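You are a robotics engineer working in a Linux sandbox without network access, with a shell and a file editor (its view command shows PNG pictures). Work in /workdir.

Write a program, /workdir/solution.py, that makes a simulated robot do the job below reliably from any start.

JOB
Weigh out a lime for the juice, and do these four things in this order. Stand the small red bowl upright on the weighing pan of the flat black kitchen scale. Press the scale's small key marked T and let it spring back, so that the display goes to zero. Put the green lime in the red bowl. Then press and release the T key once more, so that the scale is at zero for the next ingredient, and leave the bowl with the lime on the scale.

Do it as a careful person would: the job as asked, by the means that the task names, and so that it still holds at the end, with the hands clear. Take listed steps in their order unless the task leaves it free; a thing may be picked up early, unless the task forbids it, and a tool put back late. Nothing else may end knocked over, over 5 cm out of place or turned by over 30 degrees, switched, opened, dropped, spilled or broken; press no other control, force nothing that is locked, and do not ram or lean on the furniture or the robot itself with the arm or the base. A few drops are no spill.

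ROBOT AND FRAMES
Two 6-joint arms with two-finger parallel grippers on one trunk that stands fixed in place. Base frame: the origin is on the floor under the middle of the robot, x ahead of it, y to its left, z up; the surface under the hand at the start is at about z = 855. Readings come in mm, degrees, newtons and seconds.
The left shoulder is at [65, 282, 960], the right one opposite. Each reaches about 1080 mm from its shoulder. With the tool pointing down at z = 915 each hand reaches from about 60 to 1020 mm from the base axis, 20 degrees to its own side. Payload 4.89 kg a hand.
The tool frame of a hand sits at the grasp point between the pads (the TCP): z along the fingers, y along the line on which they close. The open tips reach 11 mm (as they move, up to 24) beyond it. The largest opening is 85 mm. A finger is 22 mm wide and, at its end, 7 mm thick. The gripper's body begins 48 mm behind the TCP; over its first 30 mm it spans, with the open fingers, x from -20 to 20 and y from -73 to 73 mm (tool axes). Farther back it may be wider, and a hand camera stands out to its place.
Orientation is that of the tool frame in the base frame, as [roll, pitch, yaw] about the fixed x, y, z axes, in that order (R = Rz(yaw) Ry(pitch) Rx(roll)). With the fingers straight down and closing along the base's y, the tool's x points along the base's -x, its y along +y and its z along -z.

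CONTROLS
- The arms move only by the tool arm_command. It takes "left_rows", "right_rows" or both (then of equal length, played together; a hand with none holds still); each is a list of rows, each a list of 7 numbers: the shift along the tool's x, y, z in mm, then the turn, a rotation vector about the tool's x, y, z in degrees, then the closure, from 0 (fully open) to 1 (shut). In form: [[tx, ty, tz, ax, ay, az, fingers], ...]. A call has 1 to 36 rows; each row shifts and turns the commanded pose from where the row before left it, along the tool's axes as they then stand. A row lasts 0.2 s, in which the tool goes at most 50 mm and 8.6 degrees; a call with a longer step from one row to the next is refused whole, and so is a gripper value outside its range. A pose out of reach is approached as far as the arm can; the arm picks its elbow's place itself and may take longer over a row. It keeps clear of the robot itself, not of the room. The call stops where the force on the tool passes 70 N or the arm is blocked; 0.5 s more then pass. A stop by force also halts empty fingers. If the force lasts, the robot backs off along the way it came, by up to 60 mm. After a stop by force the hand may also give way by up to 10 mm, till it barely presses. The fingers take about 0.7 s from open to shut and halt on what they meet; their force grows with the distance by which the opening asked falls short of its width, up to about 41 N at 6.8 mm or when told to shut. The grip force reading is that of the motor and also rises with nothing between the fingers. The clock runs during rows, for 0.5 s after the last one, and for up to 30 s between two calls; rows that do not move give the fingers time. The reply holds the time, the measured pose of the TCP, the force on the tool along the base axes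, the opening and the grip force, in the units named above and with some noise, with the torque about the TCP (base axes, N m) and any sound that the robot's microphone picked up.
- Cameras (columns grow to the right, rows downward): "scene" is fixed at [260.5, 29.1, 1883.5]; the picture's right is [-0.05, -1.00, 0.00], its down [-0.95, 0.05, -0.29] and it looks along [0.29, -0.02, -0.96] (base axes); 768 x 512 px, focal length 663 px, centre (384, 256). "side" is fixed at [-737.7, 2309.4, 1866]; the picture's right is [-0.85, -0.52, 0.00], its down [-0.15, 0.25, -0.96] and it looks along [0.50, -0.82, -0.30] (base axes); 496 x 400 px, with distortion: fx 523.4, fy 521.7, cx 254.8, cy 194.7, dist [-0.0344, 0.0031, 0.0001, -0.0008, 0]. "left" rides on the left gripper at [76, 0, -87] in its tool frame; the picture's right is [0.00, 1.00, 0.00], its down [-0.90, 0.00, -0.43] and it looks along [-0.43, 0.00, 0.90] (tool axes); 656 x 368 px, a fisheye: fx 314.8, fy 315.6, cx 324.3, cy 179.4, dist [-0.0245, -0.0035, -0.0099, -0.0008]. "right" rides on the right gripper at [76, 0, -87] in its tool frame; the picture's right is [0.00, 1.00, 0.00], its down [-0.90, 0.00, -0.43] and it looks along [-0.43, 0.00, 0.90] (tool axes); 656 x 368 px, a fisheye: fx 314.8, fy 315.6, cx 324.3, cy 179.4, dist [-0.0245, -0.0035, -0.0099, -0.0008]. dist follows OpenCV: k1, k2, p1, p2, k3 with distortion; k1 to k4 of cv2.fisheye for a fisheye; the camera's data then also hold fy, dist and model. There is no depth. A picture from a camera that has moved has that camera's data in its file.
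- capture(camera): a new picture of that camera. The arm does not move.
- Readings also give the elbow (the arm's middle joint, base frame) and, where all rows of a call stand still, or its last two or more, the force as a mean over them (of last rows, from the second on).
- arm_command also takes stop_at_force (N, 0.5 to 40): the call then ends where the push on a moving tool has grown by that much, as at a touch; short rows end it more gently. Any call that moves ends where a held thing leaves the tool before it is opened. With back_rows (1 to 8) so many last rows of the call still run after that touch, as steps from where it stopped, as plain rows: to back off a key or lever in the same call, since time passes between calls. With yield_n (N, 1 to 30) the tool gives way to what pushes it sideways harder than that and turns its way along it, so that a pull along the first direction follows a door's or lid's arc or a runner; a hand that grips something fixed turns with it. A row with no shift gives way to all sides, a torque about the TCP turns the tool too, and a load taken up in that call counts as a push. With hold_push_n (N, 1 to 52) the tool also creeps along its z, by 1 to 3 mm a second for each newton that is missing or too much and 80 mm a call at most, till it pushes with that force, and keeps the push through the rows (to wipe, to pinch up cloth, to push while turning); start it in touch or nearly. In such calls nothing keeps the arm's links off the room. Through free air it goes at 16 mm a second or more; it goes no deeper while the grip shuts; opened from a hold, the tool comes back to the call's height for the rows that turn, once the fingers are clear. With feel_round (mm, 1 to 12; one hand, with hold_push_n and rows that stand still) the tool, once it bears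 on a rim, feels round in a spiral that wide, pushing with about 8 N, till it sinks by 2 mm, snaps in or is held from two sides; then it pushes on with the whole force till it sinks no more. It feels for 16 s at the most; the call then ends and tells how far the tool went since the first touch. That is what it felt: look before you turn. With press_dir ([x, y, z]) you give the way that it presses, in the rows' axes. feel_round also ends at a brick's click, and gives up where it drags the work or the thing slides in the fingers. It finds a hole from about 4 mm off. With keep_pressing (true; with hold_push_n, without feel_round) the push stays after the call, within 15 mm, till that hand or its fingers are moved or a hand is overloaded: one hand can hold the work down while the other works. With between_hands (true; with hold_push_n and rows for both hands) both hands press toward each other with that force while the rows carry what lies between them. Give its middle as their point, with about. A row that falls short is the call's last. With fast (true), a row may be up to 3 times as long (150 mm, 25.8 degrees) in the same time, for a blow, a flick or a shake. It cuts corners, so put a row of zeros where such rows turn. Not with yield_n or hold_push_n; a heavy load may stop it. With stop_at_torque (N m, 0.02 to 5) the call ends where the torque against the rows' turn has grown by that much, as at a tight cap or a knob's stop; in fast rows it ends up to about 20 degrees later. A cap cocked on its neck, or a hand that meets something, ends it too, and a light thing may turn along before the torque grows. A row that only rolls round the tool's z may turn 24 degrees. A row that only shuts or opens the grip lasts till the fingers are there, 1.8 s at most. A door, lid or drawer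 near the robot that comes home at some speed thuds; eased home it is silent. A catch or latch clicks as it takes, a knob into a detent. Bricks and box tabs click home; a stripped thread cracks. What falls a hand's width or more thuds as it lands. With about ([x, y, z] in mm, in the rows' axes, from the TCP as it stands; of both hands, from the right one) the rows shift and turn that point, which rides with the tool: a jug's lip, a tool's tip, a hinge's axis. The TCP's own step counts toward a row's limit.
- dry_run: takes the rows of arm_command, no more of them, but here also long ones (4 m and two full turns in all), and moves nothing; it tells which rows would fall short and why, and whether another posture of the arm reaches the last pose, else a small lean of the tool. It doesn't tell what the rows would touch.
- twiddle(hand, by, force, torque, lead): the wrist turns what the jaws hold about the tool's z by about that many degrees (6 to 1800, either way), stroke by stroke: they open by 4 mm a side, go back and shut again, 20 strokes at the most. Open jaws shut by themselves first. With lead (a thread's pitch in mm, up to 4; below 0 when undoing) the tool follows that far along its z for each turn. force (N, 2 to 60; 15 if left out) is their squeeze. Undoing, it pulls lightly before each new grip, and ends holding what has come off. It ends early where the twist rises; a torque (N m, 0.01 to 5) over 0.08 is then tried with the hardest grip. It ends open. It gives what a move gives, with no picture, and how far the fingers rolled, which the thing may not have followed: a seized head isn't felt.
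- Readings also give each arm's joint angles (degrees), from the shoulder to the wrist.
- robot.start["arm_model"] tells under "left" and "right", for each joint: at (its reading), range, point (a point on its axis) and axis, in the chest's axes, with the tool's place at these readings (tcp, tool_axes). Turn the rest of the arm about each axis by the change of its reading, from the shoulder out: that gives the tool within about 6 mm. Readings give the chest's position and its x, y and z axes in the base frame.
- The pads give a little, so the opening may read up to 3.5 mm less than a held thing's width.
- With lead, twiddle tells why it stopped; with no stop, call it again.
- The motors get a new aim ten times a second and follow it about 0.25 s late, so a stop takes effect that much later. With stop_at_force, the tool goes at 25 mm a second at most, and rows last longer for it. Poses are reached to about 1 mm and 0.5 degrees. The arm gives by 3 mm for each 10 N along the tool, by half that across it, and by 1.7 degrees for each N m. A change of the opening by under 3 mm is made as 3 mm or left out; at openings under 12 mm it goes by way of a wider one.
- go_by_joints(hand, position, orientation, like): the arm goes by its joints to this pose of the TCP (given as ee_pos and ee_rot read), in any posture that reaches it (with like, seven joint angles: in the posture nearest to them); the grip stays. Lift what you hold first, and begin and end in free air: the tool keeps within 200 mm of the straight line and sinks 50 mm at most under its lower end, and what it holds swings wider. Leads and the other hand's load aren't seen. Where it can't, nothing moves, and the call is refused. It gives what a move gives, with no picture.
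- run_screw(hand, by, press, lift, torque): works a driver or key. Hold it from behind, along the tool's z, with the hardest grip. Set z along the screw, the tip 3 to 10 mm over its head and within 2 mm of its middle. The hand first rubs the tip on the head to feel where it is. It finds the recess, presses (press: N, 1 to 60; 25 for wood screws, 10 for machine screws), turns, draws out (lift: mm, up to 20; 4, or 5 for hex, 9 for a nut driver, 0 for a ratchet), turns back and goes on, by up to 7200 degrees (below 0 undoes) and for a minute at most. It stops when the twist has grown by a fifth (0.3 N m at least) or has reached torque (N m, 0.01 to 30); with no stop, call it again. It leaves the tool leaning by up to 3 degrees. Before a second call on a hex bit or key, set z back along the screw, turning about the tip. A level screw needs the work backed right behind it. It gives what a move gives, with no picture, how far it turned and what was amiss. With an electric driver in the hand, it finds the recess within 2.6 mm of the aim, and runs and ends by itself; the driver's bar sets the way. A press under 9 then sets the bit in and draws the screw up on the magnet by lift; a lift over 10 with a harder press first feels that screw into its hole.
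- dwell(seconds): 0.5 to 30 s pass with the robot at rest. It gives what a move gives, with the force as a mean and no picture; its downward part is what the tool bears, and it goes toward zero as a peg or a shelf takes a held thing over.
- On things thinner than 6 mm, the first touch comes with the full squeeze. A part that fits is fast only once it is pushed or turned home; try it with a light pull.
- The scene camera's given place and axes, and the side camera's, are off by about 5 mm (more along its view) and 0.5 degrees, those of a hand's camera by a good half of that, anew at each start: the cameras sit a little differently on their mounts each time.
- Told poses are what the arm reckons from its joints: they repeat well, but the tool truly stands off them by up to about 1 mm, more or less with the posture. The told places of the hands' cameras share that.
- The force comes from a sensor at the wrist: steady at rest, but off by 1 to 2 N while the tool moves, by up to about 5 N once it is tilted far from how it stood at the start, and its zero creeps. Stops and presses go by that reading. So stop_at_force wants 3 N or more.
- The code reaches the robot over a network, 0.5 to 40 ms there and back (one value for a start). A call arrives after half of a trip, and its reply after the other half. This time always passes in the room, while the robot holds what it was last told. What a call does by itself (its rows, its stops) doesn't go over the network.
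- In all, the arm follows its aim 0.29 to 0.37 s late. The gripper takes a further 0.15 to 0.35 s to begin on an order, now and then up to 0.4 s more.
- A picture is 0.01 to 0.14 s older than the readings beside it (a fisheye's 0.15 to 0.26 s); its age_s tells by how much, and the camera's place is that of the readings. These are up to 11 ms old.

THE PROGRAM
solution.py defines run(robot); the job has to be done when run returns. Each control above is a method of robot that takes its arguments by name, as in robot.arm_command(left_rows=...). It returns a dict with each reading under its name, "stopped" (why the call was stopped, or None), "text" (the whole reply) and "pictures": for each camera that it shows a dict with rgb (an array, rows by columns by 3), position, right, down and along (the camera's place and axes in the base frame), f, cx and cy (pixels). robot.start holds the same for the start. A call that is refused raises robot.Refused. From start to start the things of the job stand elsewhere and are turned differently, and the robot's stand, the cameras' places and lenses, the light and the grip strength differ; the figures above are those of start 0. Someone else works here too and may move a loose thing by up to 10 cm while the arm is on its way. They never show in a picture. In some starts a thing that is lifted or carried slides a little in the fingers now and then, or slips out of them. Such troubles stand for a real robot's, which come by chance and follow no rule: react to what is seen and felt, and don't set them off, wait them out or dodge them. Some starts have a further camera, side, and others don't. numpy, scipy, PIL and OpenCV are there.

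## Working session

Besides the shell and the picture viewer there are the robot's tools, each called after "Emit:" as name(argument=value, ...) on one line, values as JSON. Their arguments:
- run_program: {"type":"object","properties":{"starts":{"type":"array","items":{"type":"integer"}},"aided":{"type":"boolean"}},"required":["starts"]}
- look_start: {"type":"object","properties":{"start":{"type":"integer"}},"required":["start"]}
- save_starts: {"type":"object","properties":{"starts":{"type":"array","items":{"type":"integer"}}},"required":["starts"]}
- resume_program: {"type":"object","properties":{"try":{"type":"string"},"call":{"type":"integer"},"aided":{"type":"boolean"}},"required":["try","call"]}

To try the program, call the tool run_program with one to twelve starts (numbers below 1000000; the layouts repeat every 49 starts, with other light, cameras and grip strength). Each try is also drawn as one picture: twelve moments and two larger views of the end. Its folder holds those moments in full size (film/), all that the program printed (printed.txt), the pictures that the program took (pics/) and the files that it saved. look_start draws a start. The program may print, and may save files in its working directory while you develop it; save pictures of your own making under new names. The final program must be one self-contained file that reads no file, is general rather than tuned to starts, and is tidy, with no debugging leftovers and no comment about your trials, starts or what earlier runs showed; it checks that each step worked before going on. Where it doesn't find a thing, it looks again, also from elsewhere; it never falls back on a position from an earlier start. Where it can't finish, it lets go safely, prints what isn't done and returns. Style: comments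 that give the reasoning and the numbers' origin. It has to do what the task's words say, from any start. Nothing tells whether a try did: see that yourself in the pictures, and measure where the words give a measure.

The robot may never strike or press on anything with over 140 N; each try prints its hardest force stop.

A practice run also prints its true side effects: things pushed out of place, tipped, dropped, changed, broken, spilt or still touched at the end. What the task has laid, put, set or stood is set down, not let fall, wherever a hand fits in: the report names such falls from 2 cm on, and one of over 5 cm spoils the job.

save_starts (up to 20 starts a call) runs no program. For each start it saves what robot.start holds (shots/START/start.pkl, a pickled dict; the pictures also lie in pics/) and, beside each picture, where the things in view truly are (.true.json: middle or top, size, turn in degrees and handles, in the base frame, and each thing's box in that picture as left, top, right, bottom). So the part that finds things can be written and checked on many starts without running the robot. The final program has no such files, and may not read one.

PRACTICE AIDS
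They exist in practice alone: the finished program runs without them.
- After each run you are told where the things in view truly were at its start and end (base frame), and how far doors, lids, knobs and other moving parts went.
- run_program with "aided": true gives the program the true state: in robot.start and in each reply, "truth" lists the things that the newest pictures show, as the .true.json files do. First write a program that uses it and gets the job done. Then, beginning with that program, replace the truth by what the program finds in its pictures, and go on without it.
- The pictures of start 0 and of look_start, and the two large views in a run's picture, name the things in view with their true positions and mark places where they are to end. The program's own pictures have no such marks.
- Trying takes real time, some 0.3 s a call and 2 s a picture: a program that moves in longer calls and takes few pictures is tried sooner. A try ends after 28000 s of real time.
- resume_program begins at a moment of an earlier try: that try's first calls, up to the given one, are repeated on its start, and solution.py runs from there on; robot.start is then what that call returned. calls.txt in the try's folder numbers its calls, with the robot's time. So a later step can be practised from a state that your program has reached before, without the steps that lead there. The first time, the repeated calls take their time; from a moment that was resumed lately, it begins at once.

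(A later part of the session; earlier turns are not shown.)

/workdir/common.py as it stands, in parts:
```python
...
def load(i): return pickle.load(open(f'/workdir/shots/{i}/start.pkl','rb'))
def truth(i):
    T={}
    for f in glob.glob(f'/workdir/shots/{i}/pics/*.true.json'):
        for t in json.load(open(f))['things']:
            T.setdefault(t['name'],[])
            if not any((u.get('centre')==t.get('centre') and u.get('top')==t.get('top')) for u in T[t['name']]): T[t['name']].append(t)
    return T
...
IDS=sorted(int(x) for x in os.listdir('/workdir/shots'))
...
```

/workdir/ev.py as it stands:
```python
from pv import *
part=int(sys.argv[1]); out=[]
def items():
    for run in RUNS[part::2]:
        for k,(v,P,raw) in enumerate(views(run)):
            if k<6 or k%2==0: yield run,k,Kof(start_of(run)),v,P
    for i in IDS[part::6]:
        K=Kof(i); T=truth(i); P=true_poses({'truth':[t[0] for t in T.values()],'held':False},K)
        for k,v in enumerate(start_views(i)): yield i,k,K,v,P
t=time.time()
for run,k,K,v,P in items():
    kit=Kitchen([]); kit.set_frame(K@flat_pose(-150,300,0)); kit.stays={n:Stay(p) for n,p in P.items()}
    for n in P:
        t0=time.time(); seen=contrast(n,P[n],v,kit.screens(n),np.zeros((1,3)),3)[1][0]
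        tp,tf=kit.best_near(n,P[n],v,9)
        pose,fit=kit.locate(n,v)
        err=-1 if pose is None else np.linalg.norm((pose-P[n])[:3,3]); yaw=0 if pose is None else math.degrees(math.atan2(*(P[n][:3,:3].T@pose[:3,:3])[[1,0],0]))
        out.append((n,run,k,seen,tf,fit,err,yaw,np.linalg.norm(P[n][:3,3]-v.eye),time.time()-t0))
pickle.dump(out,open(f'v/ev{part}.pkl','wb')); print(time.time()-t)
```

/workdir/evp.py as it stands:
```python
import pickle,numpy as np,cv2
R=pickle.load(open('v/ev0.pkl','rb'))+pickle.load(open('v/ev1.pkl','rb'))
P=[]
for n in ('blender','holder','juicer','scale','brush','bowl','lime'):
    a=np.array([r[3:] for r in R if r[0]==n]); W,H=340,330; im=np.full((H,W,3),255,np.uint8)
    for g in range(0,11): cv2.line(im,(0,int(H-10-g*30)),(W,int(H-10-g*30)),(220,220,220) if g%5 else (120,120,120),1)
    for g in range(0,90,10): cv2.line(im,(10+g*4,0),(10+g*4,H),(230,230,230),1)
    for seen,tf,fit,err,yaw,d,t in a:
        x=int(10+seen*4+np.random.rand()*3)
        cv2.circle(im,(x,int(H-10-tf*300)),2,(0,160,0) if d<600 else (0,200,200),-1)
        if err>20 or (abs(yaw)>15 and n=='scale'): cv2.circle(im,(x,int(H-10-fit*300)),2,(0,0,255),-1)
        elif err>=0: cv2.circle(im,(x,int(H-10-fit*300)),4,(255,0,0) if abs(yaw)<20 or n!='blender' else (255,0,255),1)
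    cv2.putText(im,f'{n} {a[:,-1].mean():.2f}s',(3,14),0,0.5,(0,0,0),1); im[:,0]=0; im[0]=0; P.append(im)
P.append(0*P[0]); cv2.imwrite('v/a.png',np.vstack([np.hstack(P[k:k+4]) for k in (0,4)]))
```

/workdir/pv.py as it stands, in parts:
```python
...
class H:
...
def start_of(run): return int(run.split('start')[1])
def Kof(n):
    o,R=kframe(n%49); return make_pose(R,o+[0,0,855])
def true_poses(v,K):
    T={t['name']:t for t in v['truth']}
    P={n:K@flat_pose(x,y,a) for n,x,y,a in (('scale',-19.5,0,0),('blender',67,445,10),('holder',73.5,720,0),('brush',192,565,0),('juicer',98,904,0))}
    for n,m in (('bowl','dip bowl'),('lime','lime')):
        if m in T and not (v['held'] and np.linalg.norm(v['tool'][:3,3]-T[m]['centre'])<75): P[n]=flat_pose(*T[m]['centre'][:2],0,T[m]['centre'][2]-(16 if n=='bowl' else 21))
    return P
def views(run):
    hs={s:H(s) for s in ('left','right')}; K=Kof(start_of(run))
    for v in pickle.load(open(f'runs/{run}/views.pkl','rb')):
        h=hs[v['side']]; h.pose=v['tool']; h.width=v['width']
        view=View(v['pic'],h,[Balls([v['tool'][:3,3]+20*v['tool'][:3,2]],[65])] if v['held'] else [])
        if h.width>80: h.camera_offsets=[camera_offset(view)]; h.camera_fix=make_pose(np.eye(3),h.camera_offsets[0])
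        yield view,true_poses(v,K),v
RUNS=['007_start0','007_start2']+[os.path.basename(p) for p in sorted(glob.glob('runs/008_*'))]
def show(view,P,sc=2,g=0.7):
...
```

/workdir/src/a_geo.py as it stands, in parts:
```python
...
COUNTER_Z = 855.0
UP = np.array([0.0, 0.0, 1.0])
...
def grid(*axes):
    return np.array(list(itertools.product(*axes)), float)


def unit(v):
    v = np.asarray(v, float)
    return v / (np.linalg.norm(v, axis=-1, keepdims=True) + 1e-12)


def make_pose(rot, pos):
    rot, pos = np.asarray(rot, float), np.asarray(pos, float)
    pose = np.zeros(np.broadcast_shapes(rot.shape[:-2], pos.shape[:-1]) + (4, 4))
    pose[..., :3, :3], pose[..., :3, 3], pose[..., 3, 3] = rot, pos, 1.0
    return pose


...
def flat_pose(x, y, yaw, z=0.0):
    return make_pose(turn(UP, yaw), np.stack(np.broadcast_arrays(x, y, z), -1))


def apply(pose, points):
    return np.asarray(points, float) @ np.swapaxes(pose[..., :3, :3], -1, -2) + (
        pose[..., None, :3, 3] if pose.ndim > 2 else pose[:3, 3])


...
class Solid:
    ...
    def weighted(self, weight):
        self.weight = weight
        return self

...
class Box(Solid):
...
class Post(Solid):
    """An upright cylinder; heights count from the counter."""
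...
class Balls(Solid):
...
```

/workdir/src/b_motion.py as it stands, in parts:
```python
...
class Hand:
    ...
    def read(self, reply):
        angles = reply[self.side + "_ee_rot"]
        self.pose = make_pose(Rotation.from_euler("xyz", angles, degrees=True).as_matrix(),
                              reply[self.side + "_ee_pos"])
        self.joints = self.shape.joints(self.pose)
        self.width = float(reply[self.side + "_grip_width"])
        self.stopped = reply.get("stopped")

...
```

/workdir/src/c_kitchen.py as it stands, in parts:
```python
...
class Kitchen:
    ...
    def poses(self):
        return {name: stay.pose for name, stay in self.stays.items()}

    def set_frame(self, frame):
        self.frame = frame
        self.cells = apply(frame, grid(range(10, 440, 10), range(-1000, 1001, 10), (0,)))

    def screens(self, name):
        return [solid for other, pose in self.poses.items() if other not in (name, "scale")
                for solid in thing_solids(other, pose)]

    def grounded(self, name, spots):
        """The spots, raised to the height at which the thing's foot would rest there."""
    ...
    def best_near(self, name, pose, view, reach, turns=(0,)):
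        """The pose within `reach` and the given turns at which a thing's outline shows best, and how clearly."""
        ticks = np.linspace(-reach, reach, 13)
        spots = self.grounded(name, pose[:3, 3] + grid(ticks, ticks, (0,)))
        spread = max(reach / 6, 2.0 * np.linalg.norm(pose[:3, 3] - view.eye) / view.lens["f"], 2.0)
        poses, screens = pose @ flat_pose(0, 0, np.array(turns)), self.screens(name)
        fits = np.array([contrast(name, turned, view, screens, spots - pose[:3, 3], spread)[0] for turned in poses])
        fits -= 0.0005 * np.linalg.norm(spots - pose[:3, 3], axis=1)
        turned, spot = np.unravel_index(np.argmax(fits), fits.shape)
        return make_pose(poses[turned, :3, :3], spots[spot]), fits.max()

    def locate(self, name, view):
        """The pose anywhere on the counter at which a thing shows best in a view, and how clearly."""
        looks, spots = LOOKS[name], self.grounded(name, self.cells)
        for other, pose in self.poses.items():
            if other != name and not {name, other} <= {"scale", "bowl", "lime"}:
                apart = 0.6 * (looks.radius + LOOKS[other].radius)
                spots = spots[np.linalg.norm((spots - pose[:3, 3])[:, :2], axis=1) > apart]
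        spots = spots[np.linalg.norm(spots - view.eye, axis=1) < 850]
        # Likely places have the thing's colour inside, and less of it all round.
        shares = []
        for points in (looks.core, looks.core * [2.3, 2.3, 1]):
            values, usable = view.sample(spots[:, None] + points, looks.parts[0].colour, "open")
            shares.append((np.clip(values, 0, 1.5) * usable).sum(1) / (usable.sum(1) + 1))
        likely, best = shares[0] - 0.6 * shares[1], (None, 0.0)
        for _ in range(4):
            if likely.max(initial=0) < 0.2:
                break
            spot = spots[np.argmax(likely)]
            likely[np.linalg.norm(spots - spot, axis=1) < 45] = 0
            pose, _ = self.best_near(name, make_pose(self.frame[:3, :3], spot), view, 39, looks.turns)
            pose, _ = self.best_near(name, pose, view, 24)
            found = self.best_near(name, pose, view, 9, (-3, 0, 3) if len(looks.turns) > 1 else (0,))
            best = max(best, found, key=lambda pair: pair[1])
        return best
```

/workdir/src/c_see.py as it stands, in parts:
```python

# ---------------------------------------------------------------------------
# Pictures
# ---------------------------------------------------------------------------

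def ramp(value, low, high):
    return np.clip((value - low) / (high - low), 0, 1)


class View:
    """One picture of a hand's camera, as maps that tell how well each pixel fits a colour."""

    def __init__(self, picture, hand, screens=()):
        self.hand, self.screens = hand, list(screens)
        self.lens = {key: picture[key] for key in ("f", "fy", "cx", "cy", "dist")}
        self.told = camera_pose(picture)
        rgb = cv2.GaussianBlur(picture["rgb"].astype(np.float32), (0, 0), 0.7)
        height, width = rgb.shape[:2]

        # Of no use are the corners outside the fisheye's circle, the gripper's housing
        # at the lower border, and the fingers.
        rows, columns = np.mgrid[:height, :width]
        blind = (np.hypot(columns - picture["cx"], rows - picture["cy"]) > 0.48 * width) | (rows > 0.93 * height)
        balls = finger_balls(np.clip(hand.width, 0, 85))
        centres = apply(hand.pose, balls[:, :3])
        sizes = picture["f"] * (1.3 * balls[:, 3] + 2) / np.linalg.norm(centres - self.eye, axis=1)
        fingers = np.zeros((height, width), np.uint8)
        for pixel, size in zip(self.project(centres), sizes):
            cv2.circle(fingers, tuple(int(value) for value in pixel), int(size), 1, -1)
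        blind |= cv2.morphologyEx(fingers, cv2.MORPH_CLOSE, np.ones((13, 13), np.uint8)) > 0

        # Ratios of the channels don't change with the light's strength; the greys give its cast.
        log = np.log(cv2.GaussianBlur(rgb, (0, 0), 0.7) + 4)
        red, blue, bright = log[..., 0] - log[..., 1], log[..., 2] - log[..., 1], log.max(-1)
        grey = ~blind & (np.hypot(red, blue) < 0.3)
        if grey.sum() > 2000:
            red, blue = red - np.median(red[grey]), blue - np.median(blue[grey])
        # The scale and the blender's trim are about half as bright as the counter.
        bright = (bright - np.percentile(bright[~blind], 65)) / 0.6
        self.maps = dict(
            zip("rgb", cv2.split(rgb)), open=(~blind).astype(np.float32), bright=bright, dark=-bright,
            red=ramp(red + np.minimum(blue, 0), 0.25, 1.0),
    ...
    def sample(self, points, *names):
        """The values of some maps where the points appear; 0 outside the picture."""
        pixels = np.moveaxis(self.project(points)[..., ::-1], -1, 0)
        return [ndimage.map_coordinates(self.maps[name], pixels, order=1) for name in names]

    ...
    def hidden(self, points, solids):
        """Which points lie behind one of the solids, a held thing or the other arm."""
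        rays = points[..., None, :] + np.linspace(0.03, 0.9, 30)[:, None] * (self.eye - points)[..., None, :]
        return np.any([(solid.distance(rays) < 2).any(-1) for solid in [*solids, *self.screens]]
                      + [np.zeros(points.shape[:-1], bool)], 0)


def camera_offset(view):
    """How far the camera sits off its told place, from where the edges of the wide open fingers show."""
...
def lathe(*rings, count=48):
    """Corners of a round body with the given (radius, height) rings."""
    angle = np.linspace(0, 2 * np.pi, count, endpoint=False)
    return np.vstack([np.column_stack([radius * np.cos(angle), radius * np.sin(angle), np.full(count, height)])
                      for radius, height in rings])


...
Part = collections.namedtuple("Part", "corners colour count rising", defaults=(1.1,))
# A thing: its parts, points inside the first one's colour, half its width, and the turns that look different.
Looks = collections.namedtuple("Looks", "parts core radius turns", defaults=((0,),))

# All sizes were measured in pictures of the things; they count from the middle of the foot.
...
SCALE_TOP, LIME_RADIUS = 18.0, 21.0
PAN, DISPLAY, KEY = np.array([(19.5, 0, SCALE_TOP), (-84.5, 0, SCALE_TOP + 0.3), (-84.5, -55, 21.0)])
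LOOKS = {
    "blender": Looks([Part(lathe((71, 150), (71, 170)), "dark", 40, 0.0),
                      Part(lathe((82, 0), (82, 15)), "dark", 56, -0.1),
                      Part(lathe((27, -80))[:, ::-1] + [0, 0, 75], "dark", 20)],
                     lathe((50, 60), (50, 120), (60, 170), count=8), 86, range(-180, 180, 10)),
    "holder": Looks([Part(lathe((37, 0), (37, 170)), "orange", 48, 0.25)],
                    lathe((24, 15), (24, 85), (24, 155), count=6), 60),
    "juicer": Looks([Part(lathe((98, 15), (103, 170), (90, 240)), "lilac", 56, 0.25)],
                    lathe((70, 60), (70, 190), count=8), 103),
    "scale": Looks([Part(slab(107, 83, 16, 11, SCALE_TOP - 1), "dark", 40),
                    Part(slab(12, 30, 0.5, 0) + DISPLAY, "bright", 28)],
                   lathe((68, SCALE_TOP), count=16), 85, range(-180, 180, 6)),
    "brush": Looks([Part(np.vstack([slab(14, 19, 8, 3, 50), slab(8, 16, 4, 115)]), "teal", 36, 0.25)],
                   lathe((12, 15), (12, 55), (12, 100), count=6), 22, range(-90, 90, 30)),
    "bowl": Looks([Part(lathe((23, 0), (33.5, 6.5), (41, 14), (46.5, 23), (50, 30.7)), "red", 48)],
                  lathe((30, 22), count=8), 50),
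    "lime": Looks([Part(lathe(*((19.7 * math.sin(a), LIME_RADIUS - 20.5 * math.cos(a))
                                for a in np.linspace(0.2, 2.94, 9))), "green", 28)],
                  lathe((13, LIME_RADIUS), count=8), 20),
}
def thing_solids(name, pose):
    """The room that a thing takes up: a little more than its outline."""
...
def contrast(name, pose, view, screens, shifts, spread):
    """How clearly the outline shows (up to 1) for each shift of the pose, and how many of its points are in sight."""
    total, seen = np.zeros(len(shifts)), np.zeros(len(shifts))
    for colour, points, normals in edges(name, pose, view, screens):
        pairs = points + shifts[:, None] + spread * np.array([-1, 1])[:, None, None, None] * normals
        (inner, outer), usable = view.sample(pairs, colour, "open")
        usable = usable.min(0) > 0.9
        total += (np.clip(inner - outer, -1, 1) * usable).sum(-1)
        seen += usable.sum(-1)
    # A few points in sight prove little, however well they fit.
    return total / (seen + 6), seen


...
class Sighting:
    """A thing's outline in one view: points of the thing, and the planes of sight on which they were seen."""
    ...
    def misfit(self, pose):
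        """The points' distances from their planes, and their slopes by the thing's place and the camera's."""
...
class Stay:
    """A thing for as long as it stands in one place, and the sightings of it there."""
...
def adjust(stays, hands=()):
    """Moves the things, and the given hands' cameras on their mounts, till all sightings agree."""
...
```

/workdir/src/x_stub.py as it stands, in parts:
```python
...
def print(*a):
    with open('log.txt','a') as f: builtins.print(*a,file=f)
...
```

View /workdir/v/a.png

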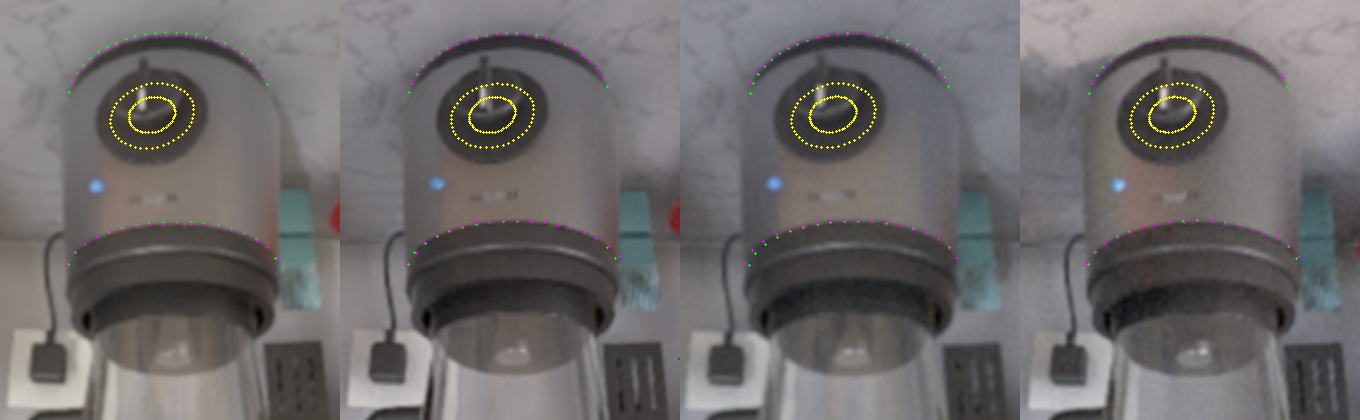

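```bash
cd /workdir && python3 - <<'EOF'
s=open('src/c_see.py').read()
s=s.replace("""Part(lathe((27, -80))[:, ::-1] + [0, 0, 75], "dark", 20)],
                     lathe((50, 60), (50, 120), (60, 170), count=8), 86, range(-180, 180, 10)),""","""Part(lathe((35, -78))[:, ::-1] + [0, 0, 75], "dark", 20)],
                     lathe((64, 160), count=12), 86, range(-180, 180, 10)),""")
s=s.replace('''    """How clearly the outline shows (up to 1) for each shift of the pose, and how many of its points are in sight."""''','''    """For each shift of the pose: the summed contrast of the outline's points (up to 1 each), and how many are in sight."""''')
s=s.replace("""    # A few points in sight prove little, however well they fit.
    return total / (seen + 6), seen
""","""    return total, seen
""")
open('src/c_see.py','w').write(s)
s=open('src/c_kitchen.py').read()
a=s.index("        fits = np.array([contrast("); b=s.index("    def locate(")
s=s[:a]+'''        totals, seen = np.stack([contrast(name, turned, view, screens, spots - pose[:3, 3], spread) for turned in poses], 1)
        # A few points in sight prove little, however well they fit.
        fits = totals / (seen.max(0) + 6)
        best = np.unravel_index(np.argmax(fits - 0.0005 * np.linalg.norm(spots - pose[:3, 3], axis=1)), fits.shape)
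        return make_pose(poses[best[0], :3, :3], spots[best[1]]), fits[best], seen[best]

'''+s[b:]
a=s.index("        likely, best = shares")
s=s[:a]+'''        likely, found = shares[0] - 0.6 * shares[1], []
        # All but the scale are round enough to be found without knowing how they are turned.
        turns, tries = (looks.turns[::2], 3) if name == "scale" else ((0,), 20)
        while len(found) < tries and likely.max(initial=0) > 0.15:
            spot = spots[np.argmax(likely)]
            likely[np.linalg.norm(spots - spot, axis=1) < 45] = 0
            found.append(self.best_near(name, make_pose(self.frame[:3, :3], spot), view, 39, turns))
        if not found:
            return None, 0.0, 0
        pose = max(found, key=lambda find: find[1] * min(find[2], 30))[0]
        pose = self.best_near(name, pose, view, 21, looks.turns)[0]
        return self.best_near(name, pose, view, 9, (-3, 0, 3) if len(looks.turns) > 1 else (0,))
'''
open('src/c_kitchen.py','w').write(s)
s=open('ev.py').read()
s=s.replace("tp,tf=kit","tp,tf,_=kit").replace("pose,fit=kit","pose,fit,fs=kit").replace("time.time()-t0))","time.time()-t0,fs))")
open('ev.py','w').write(s)
s=open('evp.py').read()
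s=s.replace("yaw,d,t in a","yaw,d,t,fs in a").replace("a[:,-1].mean","a[:,-2].mean").replace("        if err>20 or","        x=int(10+fs*4+np.random.rand()*3)\n        if err>20 or")
open('evp.py','w').write(s)
EOF
(python3 ev.py 0 & python3 ev.py 1; wait) && python3 evp.py
```

```text
76.50321435928345
80.63512325286865
```

View /workdir/v/a.png

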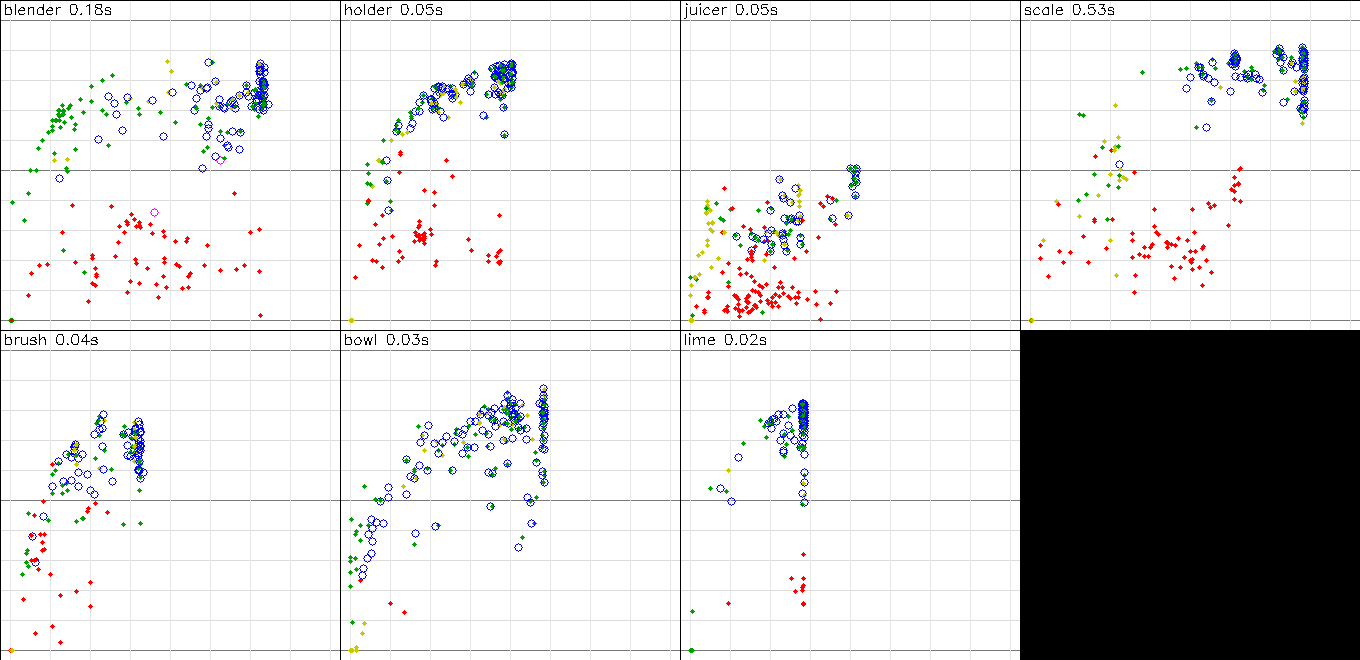

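```bash
cd /workdir && python3 - <<'EOF'
import pickle,numpy as np
R=pickle.load(open('v/ev0.pkl','rb'))+pickle.load(open('v/ev1.pkl','rb'))
f=lambda r:(r[1],r[2],'seen',int(r[3]),int(r[10]),'tf %.2f fit %.2f err %.0f d %.0f'%(r[4],r[5],r[6],r[8]))
for r in R:
    if r[0]=='juicer' and r[5]>0.25 and r[6]>20: print(*f(r))
print()
for r in R:
    if r[0] in('bowl','lime','brush') and r[3]>14 and r[4]<0.53: print(r[0],*f(r))
for n in ('blender','holder','juicer','scale','brush','bowl','lime'):
    e=np.array([r[6] for r in R if r[0]==n and r[5]>(0.55 if n!='juicer' else 0.3) and r[10]>=14]); print(n,len(e),np.percentile(e,[50,90,100]).round(1))
EOF
```

```text
007_start0 1 seen 27 34 tf 0.45 fit 0.41 err 58 d 714
008_start62 12 seen 7 8 tf 0.34 fit 0.29 err 62 d 348
008_start85 0 seen 5 15 tf 0.33 fit 0.30 err 179 d 1009
008_start85 1 seen 27 32 tf 0.42 fit 0.39 err 64 d 718
008_start88 1 seen 27 35 tf 0.42 fit 0.41 err 52 d 713
008_start88 8 seen 17 19 tf 0.37 fit 0.27 err 53 d 456
007_start2 1 seen 27 36 tf 0.38 fit 0.32 err 62 d 715
008_start70 3 seen 25 32 tf 0.30 fit 0.28 err 71 d 445
008_start76 0 seen 5 18 tf 0.32 fit 0.31 err 227 d 1007
008_start76 1 seen 27 28 tf 0.39 fit 0.33 err 35 d 713
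008_start76 5 seen 4 8 tf 0.37 fit 0.44 err 231 d 371
008_start87 0 seen 5 18 tf 0.30 fit 0.26 err 249 d 1009
008_start87 5 seen 6 10 tf 0.39 fit 0.37 err 167 d 364
008_start96 1 seen 27 33 tf 0.43 fit 0.38 err 58 d 715
008_start96 5 seen 8 13 tf 0.33 fit 0.31 err 262 d 378
1 0 seen 21 19 tf 0.29 fit 0.39 err 71 d 667

bowl 008_start62 4 seen 45 45 tf 0.49 fit 0.49 err 3 d 387
bowl 008_start62 5 seen 35 35 tf 0.48 fit 0.48 err 1 d 180
brush 008_start62 12 seen 18 20 tf 0.44 fit 0.53 err 2 d 149
bowl 008_start73 5 seen 43 42 tf 0.38 fit 0.34 err 1 d 192
brush 008_start85 5 seen 18 19 tf 0.44 fit 0.58 err 5 d 138
bowl 008_start85 5 seen 16 16 tf 0.35 fit 0.39 err 6 d 206
brush 008_start88 3 seen 32 33 tf 0.42 fit 0.59 err 9 d 362
bowl 008_start88 3 seen 46 44 tf 0.51 fit 0.51 err 5 d 338
brush 008_start88 4 seen 28 29 tf 0.42 fit 0.65 err 9 d 362
bowl 008_start88 4 seen 46 45 tf 0.42 fit 0.42 err 3 d 338
bowl 008_start88 5 seen 22 21 tf 0.42 fit 0.41 err 8 d 214
lime 0 0 seen 28 28 tf 0.52 fit 0.52 err 6 d 620
brush 008_start87 6 seen 16 17 tf 0.43 fit 0.54 err 5 d 146
lime 49 0 seen 28 28 tf 0.49 fit 0.49 err 12 d 540
blender 74 [ 3.5  7.2 11.6]
holder 81 [ 3.8 11.4 18.8]
juicer 33 [  4.   63.8 227. ]
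scale 86 [ 1.8  5.1 12.9]
brush 52 [ 2.7  5.7 12.1]
bowl 88 [ 2.2  5.2 14.6]
lime 88 [ 3.2  7.  10.7]
```

```bash
cd /workdir && cat > t7.py <<'EOF'
from pv import *
D=[]
for run in RUNS:
    for k,(v,P,raw) in enumerate(views(run)):
        kit=Kitchen([]); kit.set_frame(np.eye(4)); kit.stays={n:Stay(p) for n,p in P.items()}
        pose,fit,seen=kit.best_near('scale',P['scale'],v,9)
        if fit<0.55 or seen<25: continue
        st=Stay(pose,[Sighting('scale',pose,v,kit.screens('scale'),4)]); adjust([st])
        pts=apply(st.pose,DISPLAY+grid(np.arange(12,-12.1,-.5),np.arange(30,-30.1,-.5),(0,))).reshape(49,121,3)
        g,o=v.sample(pts,'g','open'); hid=v.hidden(pts[::8,::10],kit.screens('scale')).mean()
        ray=pts[24,60]-v.eye
        D.append((run,k,np.linalg.norm(ray),-unit(ray)[2],g,o.mean(),hid))
pickle.dump(D,open('v/disp.pkl','wb'))
ims=[]
for run,k,d,s,g,o,hid in sorted(D,key=lambda a:a[2]/a[3]):
    im=np.dstack([np.clip(g/np.percentile(g,90)*230,0,255)]*3).astype(np.uint8); im=np.pad(im,((12,2),(2,2),(0,0)))
    cv2.putText(im,f'{d:.0f} {s:.2f} {o:.1f} {hid:.1f}',(2,10),0,0.35,(0,255,255),1); ims.append(im)
while len(ims)%11: ims.append(0*ims[0])
cv2.imwrite('v/a.png',np.vstack([np.hstack(ims[k:k+11]) for k in range(0,len(ims),11)]))
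EOF
python3 t7.py
```

```text
(no output)
```

View /workdir/v/a.png

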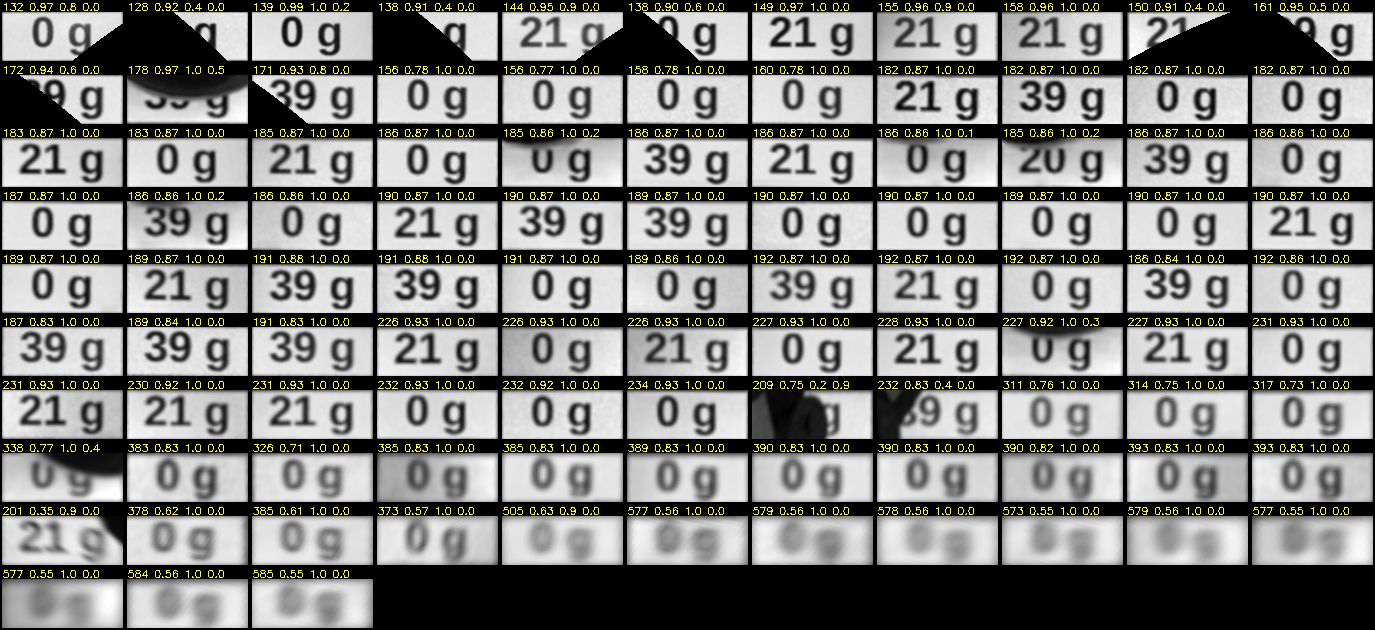

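```bash
cd /workdir && python3 - <<'EOF'
s=open('src/c_see.py').read()
s=s.replace('''# A thing: its parts, points inside the first one's colour, half its width, and the turns that look different.
Looks = collections.namedtuple("Looks", "parts core radius turns", defaults=((0,),))
''','''# A thing: its parts; points inside the first one's colour; half its width; the contrast, and the
# number of outline points in sight, that no chance pattern reaches; the turns that look different.
Looks = collections.namedtuple("Looks", "parts core radius sure enough turns", defaults=((0,),))
''')
s=s.replace("lathe((64, 160), count=12), 86, range","lathe((64, 160), count=12), 86, 0.52, 25, range")
s=s.replace("(24, 155), count=6), 60),","(24, 155), count=6), 60, 0.62, 18),")
s=s.replace("(70, 190), count=8), 103),","(70, 190), count=8), 103, 0.32, 22),")
s=s.replace("count=16), 85, range","count=16), 85, 0.6, 35, range")
s=s.replace("count=6), 22, range","count=6), 22, 0.54, 14, range")
s=s.replace("lathe((30, 22), count=8), 50),","lathe((30, 22), count=8), 50, 0.33, 14),")
s=s.replace("lathe((13, LIME_RADIUS), count=8), 20),","lathe((13, LIME_RADIUS), count=8), 20, 0.43, 12),")
a=s.index("# ---------------------------------------------------------------------------\n# Making the sightings agree")
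s=s[:a]+'''def display_is_zero(scale, view, screens):
    """Whether the display reads "0 g"; None if the view doesn't show it well enough.

    The text is centred. A lone digit stands 3 to 14 mm left of the middle, a longer number reaches
    out to 20 mm, and only a 0 has strokes on both sides with none across between them.
    """
    points = apply(scale, DISPLAY + grid(np.arange(5, -2.1, -0.5), np.arange(26, -2.1, -0.5), (0,))).reshape(15, 57, 3)
    light, usable = view.sample(points, "g", "open")
    sight = view.eye - points[7, 28]
    if usable.min() < 0.9 or sight @ sight > 420 * sight[2] or view.hidden(points[::7, ::7], screens).any():
        return None
    ink = 1 - light / ndimage.grey_closing(light.max(0), 21)
    strokes = min(ink[:, 24:31].mean(0).max(), ink[:, 39:46].mean(0).max())
    return bool(strokes > 0.15 and max(ink[:, 12:19].max(), ink[2:-2, 33:38].max(0).min()) < 0.6 * strokes)


'''+s[a:]
open('src/c_see.py','w').write(s)

s=open('src/c_kitchen.py').read()
mid=s[s.index("    def screens(self, name):"):]
mid=mid.replace('''    def locate(self, name, view):
        """The pose anywhere on the counter at which a thing shows best in a view, and how clearly."""
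        looks, spots = LOOKS[name], self.grounded(name, self.cells)
''','''    def locate(self, name, view):
        """As best_near, but anywhere on the counter, or as far round a known place as things get moved."""
        looks, spots = LOOKS[name], self.grounded(name, self.cells)
        if name in self.stays:
            spots = spots[np.linalg.norm(spots - self.poses[name][:3, 3], axis=1) < 140]
''').replace("axis=1) < 850]","axis=1) < SIGHT_RANGE]").replace("shows best, and how clearly.","shows best, its contrast and points in sight.")
head='''

# ---------------------------------------------------------------------------
# What is known of the counter
# ---------------------------------------------------------------------------

# Farther off, the counter is seen at so flat an angle that distances are unsure.
SIGHT_RANGE = 680.0
FAR = 3000.0


class Kitchen:
    """The things on the counter, kept up to date by every picture."""

    def __init__(self, hands, frame):
        self.hands, self.frame = hands, frame
        self.cells = apply(frame, grid(range(10, 440, 10), range(-1000, 1001, 10), (0,)))
        self.orange = np.full(len(self.cells), np.nan)
        self.carrots = []
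        self.stays, self.past, self.last_seen = {}, [], {}
        # Things in a hand aren't looked for.
        self.held = set()
        # The stretch of the counter's length on which things have been seen.
        self.ends = [FAR, -FAR]
        # What the newest picture showed, and how often things have turned up elsewhere.
        self.shown, self.zero, self.changes = set(), None, 0

    @property
    def poses(self):
        return {name: stay.pose for name, stay in self.stays.items()}

    def local(self, points):
        return apply(np.linalg.inv(self.frame), points)

    def forget(self, name):
        """Ends a thing's stay; its sightings there still tell how the cameras sit."""
        if name in self.stays:
            self.past.append(self.stays.pop(name))

    def add(self, view):
        if view.hand.width > 80:
            view.hand.camera_offsets.append(camera_offset(view))
        self.shown = {name for name in LOOKS if name not in self.held and self.update(name, view)}
        adjust([*self.stays.values(), *self.past], self.hands)
        for name, stay in self.stays.items():
            self.last_seen[name] = stay.pose[:3, 3] = self.grounded(name, stay.pose[None, :3, 3])[0]
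            along, radius = self.local(stay.pose[:3, 3])[1], LOOKS[name].radius
            self.ends = [min(self.ends[0], along - radius), max(self.ends[1], along + radius)]
        self.find_carrots(view)
        self.zero = display_is_zero(self.poses["scale"], view, self.screens("scale")) if "scale" in self.shown else None

    def update(self, name, view):
        """Looks for a thing in a view, first where it was. True if it was seen."""
        looks, stay, missed = LOOKS[name], self.stays.get(name), False
        if stay:
            if np.linalg.norm(stay.pose[:3, 3] - view.eye) > SIGHT_RANGE:
                return False
            pose, fit, seen = self.best_near(name, stay.pose, view, 9)
            if seen >= 0.7 * looks.enough and fit > 0.75 * looks.sure:
                sighting = Sighting(name, pose, view, self.screens(name), 4)
                if len(sighting.points) < 6:
                    return False
                if np.percentile(np.abs(sighting.misfit(stay.pose)[0]), 70) < 4:
                    stay.sightings.append(sighting)
                    stay.doubts = 0
                    return True
            missed = contrast(name, stay.pose, view, self.screens(name), np.zeros((1, 3)), 3)[1][0] >= 1.3 * looks.enough
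        pose, fit, seen = self.locate(name, view)
        if fit > looks.sure and seen >= looks.enough:
            self.forget(name)
            self.stays[name] = Stay(pose, [Sighting(name, pose, view, self.screens(name), 4)])
            adjust([self.stays[name]])
            self.changes += 1
            return True
        if missed:
            # What is to be gripped is better looked for anew; what is to be avoided is better kept.
            stay.doubts += 1
            if name in ("bowl", "lime") or stay.doubts > len(stay.sightings):
                self.forget(name)
                self.changes += 1
        return False

'''
tail='''
    def find_carrots(self, view):
        """Boxes round whatever shows orange 16 mm above the counter: that is the height of a carrot's middle."""
        points = self.cells + 16 * UP
        orange, usable = view.sample(points, "orange", "open")
        usable = (usable > 0.9) & (unit(view.eye - points)[:, 2] > 0.5)
        doubtful = usable & ((orange > 0.3) | (self.orange > 0.3))
        usable[doubtful] = ~view.hidden(points[doubtful], [Post(post.xy, post.radius + 12, 0, 430)
                                                           for post in self.screens("carrots") if isinstance(post, Post)])
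        # The newest picture counts as much as all the earlier ones.
        self.orange[usable] = np.where(np.isnan(self.orange), orange, (self.orange + orange) / 2)[usable]
        labels, count = ndimage.label((self.orange > 0.45).reshape(43, -1), np.ones((3, 3)))
        self.carrots = []
        for label in range(1, count + 1):
            cells = self.cells[labels.ravel() == label, :2]
            if len(cells) >= 4:
                middle, size, yaw = cv2.minAreaRect(cells.astype(np.float32))
                half = np.add(size, 10) / 2
                self.carrots.append(Box(flat_pose(*middle, yaw, COUNTER_Z), [*-half, 0], [*half, 34]).weighted(1.5))

    def solids(self, without=(), surveyed=True):
        """All that the arms must keep clear of; the counter comes first."""
        def beyond(depth, height, right=-FAR, left=FAR):
            return Box(self.frame, [depth, right, height], [FAR, left, FAR])

        solids = [Box(self.frame, [0, -FAR, -FAR], [FAR, FAR, 0]).weighted(2.5)]
        if not surveyed:
            return solids + [beyond(10, 0)]
        # The work top lies in a niche, measured here from the counter's edge: its back wall at 445,
        # utensils on that wall from 400, and all round cupboards from 125 with handles from 88.
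        # Its side walls may begin 25 mm beyond the outermost things.
        wall = max([445, *(self.local(pose[:3, 3])[0] + LOOKS[name].radius + 6
                           for name, pose in self.poses.items() if name in ("bowl", "lime"))])
        right, left = self.ends[0] - 25, self.ends[1] + 25
        solids += [beyond(wall, 0).weighted(2.0), beyond(400, 120), beyond(125, 470), beyond(88, 515),
                   beyond(125, 0, left=right), beyond(88, 345, left=right), beyond(88, 0, right=left)]
        return solids + self.carrots + [solid for name, pose in self.poses.items() if name not in without
                                        for solid in thing_solids(name, pose)]
'''
open('src/c_kitchen.py','w').write(head+mid+tail)
EOF
cat > rp.py <<'EOF'
# replay saved views through the real Kitchen
from pv import *
def replay(run,verbose=True):
    K=Kof(start_of(run)); hs={s:H(s) for s in('left','right')}
    for h in hs.values(): h.camera_offsets=[]
    SV=[]
    st=load(start_of(run)) if start_of(run) in IDS else None
    raws=pickle.load(open(f'runs/{run}/views.pkl','rb'))
    kit=Kitchen(list(hs.values()),K@flat_pose(-150,300,0))
    for s in hs:
        r=[r for r in raws if r['side']==s and r['width']>80][0]; hs[s].pose=r['tool']; hs[s].width=r['width']; hs[s].camera_offsets.append(camera_offset(View(r['pic'],hs[s])))
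    for k,r in enumerate(raws):
        h=hs[r['side']]; h.pose=r['tool']; h.width=r['width']; P=true_poses(r,K); t=time.time()
        kit.held=({'bowl'} if r['width']<20 else {'lime'}) if r['held'] else set()
        for n in kit.held: kit.forget(n)
        c=kit.changes
        kit.add(View(r['pic'],h,[Balls([r['tool'][:3,3]+(45 if r['width']<20 else 10)*r['tool'][:3,2]],[65 if r['width']<20 else 30])] if r['held'] else []))
        print(k,h.side[0],' '.join((n[:2].upper() if n in kit.shown else n[:2])+'%d,%d'%tuple(((p-P[n])[:3,3]@K[:3,:3])[:2].round()) if n in P else n[:2]+'?' for n,p in kit.poses.items()),'Z',kit.zero,'ch',kit.changes-c,'%.1fs'%(time.time()-t), [(apply(np.linalg.inv(K),b.pose[:3,3])[:2].round().tolist(),(2*b.half[:2]).round().tolist()) for b in kit.carrots] if k in(2,len(raws)-1) else '')
    print({n:round(math.degrees(math.atan2(*(K[:3,:3].T@p[:3,:3])[[1,0],0])),1) for n,p in kit.poses.items()})
for run in sys.argv[1:]: print(run); replay(run)
EOF
python3 rp.py 008_start73 008_start88 008_start62
```

```text
008_start73
0 r BL-5,-3 SC-1,-1 LI-4,-2 Z None ch 3 0.9s 
1 l BL-4,-1 SC0,-1 LI-3,-1 HO-5,-4 BO-6,-4 Z None ch 2 0.3s 
2 l BL-1,1 sc1,0 LI-1,0 HO-2,1 bo0,1 BR-5,3 Z None ch 1 0.7s [([-100.0, 225.0], [90.0, 120.0])]
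3 l bl0,0 sc1,-1 li-1,-1 HO1,1 BO5,2 BR1,1 Z None ch 0 0.4s 
4 l bl-1,0 sc0,-1 li-2,0 HO0,0 BO3,1 br-1,1 Z None ch 0 0.1s 
5 l bl-1,0 sc0,-1 li-2,0 BO2,1 br-2,1 HO37,20 Z None ch 1 0.1s 
6 l bl-1,0 sc0,-1 li-2,0 br-2,1 ho29,16 Z None ch 0 0.1s 
7 l bl-1,0 SC1,-3 li-1,-1 br-1,1 ho19,11 Z None ch 0 0.1s 
8 l bl-2,0 SC0,-3 li-2,-1 br-2,1 ho12,8 BO0,-1 Z None ch 1 0.1s 
9 l BL-2,0 SC-1,-1 LI-2,-1 br-2,1 ho6,5 BO0,1 Z False ch 0 0.1s 
10 l bl-2,0 SC-1,-1 LI-2,0 br-3,1 ho4,3 BO-1,1 Z None ch 1 0.1s 
11 l bl-2,0 SC-1,-1 LI-2,-1 br-3,1 ho1,2 BO-1,1 Z None ch 0 0.1s 
12 l BL-2,0 SC-1,-1 LI-2,0 br-3,1 HO-2,0 BO-1,1 Z None ch 0 0.1s 
13 l BL-2,0 sc-1,-1 LI-2,0 br-3,1 ho-2,0 BO-1,1 Z None ch 0 0.6s 
14 l BL-2,0 sc-1,-1 br-4,1 ho-2,0 BO-1,1 Z None ch 0 0.6s 
15 l bl-2,0 SC-1,0 br-4,1 ho-2,0 bo? Z None ch 0 0.1s 
16 l bl-2,0 SC-1,0 br-4,1 ho-2,0 BO-3,0 LI-2,0 Z None ch 1 0.1s 
17 l bl-2,0 SC-1,0 br-4,1 ho-2,0 BO-3,0 LI-3,0 Z None ch 0 0.1s 
18 l bl-2,0 SC-1,0 br-4,1 ho-2,0 BO-2,0 LI-3,0 Z None ch 0 0.1s 
19 l BL-2,0 SC-1,0 br-5,1 ho-3,-1 BO-2,0 LI-2,1 Z None ch 0 0.1s [([-100.0, 220.0], [70.0, 130.0]), ([-49.0, 20.0], [85.0, 97.0])]
{'blender': 10.8, 'scale': 0.1, 'brush': -52.1, 'holder': -9.9, 'bowl': -5.6, 'lime': -5.8}
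008_start88
0 r SC0,-2 LI-4,-1 Z None ch 2 0.8s 
1 r SC2,-2 LI-1,0 BL-2,1 HO-3,0 JU-7,-4 BR0,4 BO-1,2 Z None ch 5 0.5s 
2 l sc2,-2 LI-1,1 BL-2,1 HO-3,0 JU-4,-1 BR-6,3 BO-1,3 Z None ch 0 0.1s [([-105.0, 220.0], [130.0, 80.0])]
3 l sc3,-3 li-1,0 BL-1,0 HO-1,-1 ju-3,-2 BR-8,1 BO0,1 Z None ch 0 0.1s 
4 l sc3,-3 li-1,0 BL-1,0 HO-1,0 JU-2,-3 BR-7,1 BO1,1 Z None ch 0 0.1s 
5 l sc2,-2 li-1,1 bl-1,1 HO-1,1 ju-3,-2 br-7,2 BO-2,1 Z None ch 0 0.2s 
6 l sc3,-2 li-1,1 bl-1,1 HO-1,1 ju-3,-2 br-7,2 Z None ch 0 0.2s 
7 l sc3,-2 li-1,1 bl-1,1 HO-1,1 ju-3,-2 br-7,2 Z None ch 0 0.1s 
8 l sc2,-2 li-1,1 bl-1,1 HO-1,1 JU-3,-2 br-7,2 Z None ch 0 0.1s 
9 l sc2,-2 li-1,1 BL-1,1 HO0,1 JU1,0 BR-4,2 BO0,2 Z None ch 1 0.1s [([-105.0, 220.0], [130.0, 80.0])]
{'scale': -0.1, 'lime': 23.3, 'blender': 8.8, 'holder': -0.9, 'juicer': 3.1, 'brush': -75.9, 'bowl': -12.8}
008_start62
0 r BL0,0 SC1,0 LI-1,-1 Z None ch 3 0.9s 
1 l BL0,-1 SC1,-1 LI-1,-2 HO1,-2 JU0,-5 BR4,0 BO0,-2 Z None ch 4 0.3s 
2 l BL0,0 sc2,-1 li0,-1 HO2,0 JU0,-1 BR1,-1 BO2,1 Z None ch 0 0.1s [([-105.0, 220.0], [130.0, 80.0])]
3 l BL2,0 sc3,-1 li1,-1 HO1,0 JU0,-2 BR3,-1 BO3,1 Z None ch 0 0.1s 
4 l bl2,-1 sc3,-2 li1,-2 HO1,-1 JU1,-3 BR3,-2 BO3,0 Z None ch 0 0.2s 
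5 l bl2,-1 sc2,-2 li0,-2 ho1,-1 ju0,-3 BR2,-2 BO1,-1 Z None ch 0 0.1s 
6 l bl2,-1 sc2,-2 li0,-2 ho1,-1 ju0,-3 br2,-2 Z None ch 0 0.1s 
7 l bl2,-1 sc2,-2 li0,-2 ho1,-1 ju0,-3 br2,-2 Z None ch 0 0.5s 
8 l bl2,-1 sc3,-1 LI1,-1 ho1,-1 ju0,-3 br2,-1 Z None ch 0 0.6s 
9 l bl2,-1 sc3,-1 li1,-1 HO2,-1 ju0,-3 BR2,-1 BO1,0 Z None ch 1 0.2s 
10 l bl2,-1 sc3,-1 li1,-1 HO1,-1 ju0,-4 BR2,-1 BO1,0 Z None ch 0 0.2s 
11 l bl2,-1 sc3,-1 li1,-1 ho1,-1 ju0,-4 BR1,-1 BO-1,-1 Z None ch 0 0.1s 
12 l bl1,-1 sc2,-1 li1,-1 ho1,-1 ju0,-4 BR-1,-1 Z None ch 0 0.1s 
13 l bl1,-1 SC0,-1 li0,-1 ho1,-1 ju0,-4 br-1,-1 Z None ch 0 0.1s 
14 l bl1,-1 SC0,-2 li0,-1 ho1,-1 ju0,-4 br-1,-1 BO-1,-1 Z False ch 1 0.1s 
15 r BL2,-1 SC0,-1 LI0,-1 ho1,-1 ju1,-4 br-1,-1 BO-1,-1 Z False ch 0 0.1s 
16 r bl1,-1 SC0,-1 LI0,-2 ho1,-1 ju1,-4 br-1,-1 bo-1,-1 Z False ch 0 0.1s 
17 r bl2,-1 SC0,-1 LI0,-2 ho1,-1 ju1,-4 br-1,-1 bo-1,-1 Z True ch 0 0.1s 
18 r BL1,-1 SC0,-1 LI0,-2 HO1,-1 ju0,-4 br-1,-1 BO-1,-1 Z True ch 0 0.1s 
19 r BL0,-1 sc0,-2 LI-1,-2 ho1,-1 ju0,-4 br-1,-1 BO-2,0 Z None ch 0 0.6s 
20 r BL0,-1 sc0,-1 ho1,-1 ju0,-4 br-1,-1 BO-2,-1 Z None ch 0 0.7s 
21 r bl0,-1 SC0,-1 ho1,-2 ju0,-4 br-1,-1 bo? Z True ch 0 0.1s 
22 r bl0,-1 SC0,-1 ho1,-1 ju0,-4 br-1,-1 BO1,-2 LI-1,-1 Z False ch 1 0.1s 
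23 r bl0,-1 SC0,-1 ho1,-1 ju0,-4 br-1,-1 bo1,-2 li-1,-1 Z False ch 0 0.1s 
24 r bl0,-1 SC0,-1 ho1,-1 ju0,-4 br-1,-1 bo1,-2 li-1,-1 Z True ch 0 0.1s 
25 r BL0,-1 SC0,-1 ho1,-1 ju1,-4 br-1,-1 BO0,-1 LI-1,-1 Z True ch 0 0.1s [([-100.0, 220.0], [130.0, 70.0])]
{'blender': 10.2, 'scale': 0.2, 'holder': 4.4, 'juicer': 10.1, 'brush': 5.8, 'bowl': -4.8, 'lime': -18.1}
```

```bash
cd /workdir && cat > t7.py <<'EOF'
from pv import *
v,P,raw=list(views('008_start73'))[5]
kit=Kitchen([],Kof(73)@flat_pose(-150,300,0)); kit.stays={n:Stay(p) for n,p in P.items() if n!='juicer'}
print(kit.best_near('holder',P['holder'],v,9)[1:],kit.locate('holder',v)[1:])
cv2.imwrite('v/a.png',show(v,P,2))
print([t for t in raw['truth'] if 'brush' in t['name']], truth(0).get('pastry brush'),truth(0)['kitchen scale pan'][0]['yaw'])
EOF
python3 t7.py
```

```text
(np.float64(0.5974180221557617), np.float64(9.0)) (np.float64(0.639646053314209), np.float64(18.0))
[{'name': 'pastry brush', 'centre': [428.0, 831.0, 915.0], 'size': [36.0, 30.0, 120.0], 'yaw': -45.0, 'tilt': 0, 'foot_top_z': [855.0, 975.0]}] None -90.0
```

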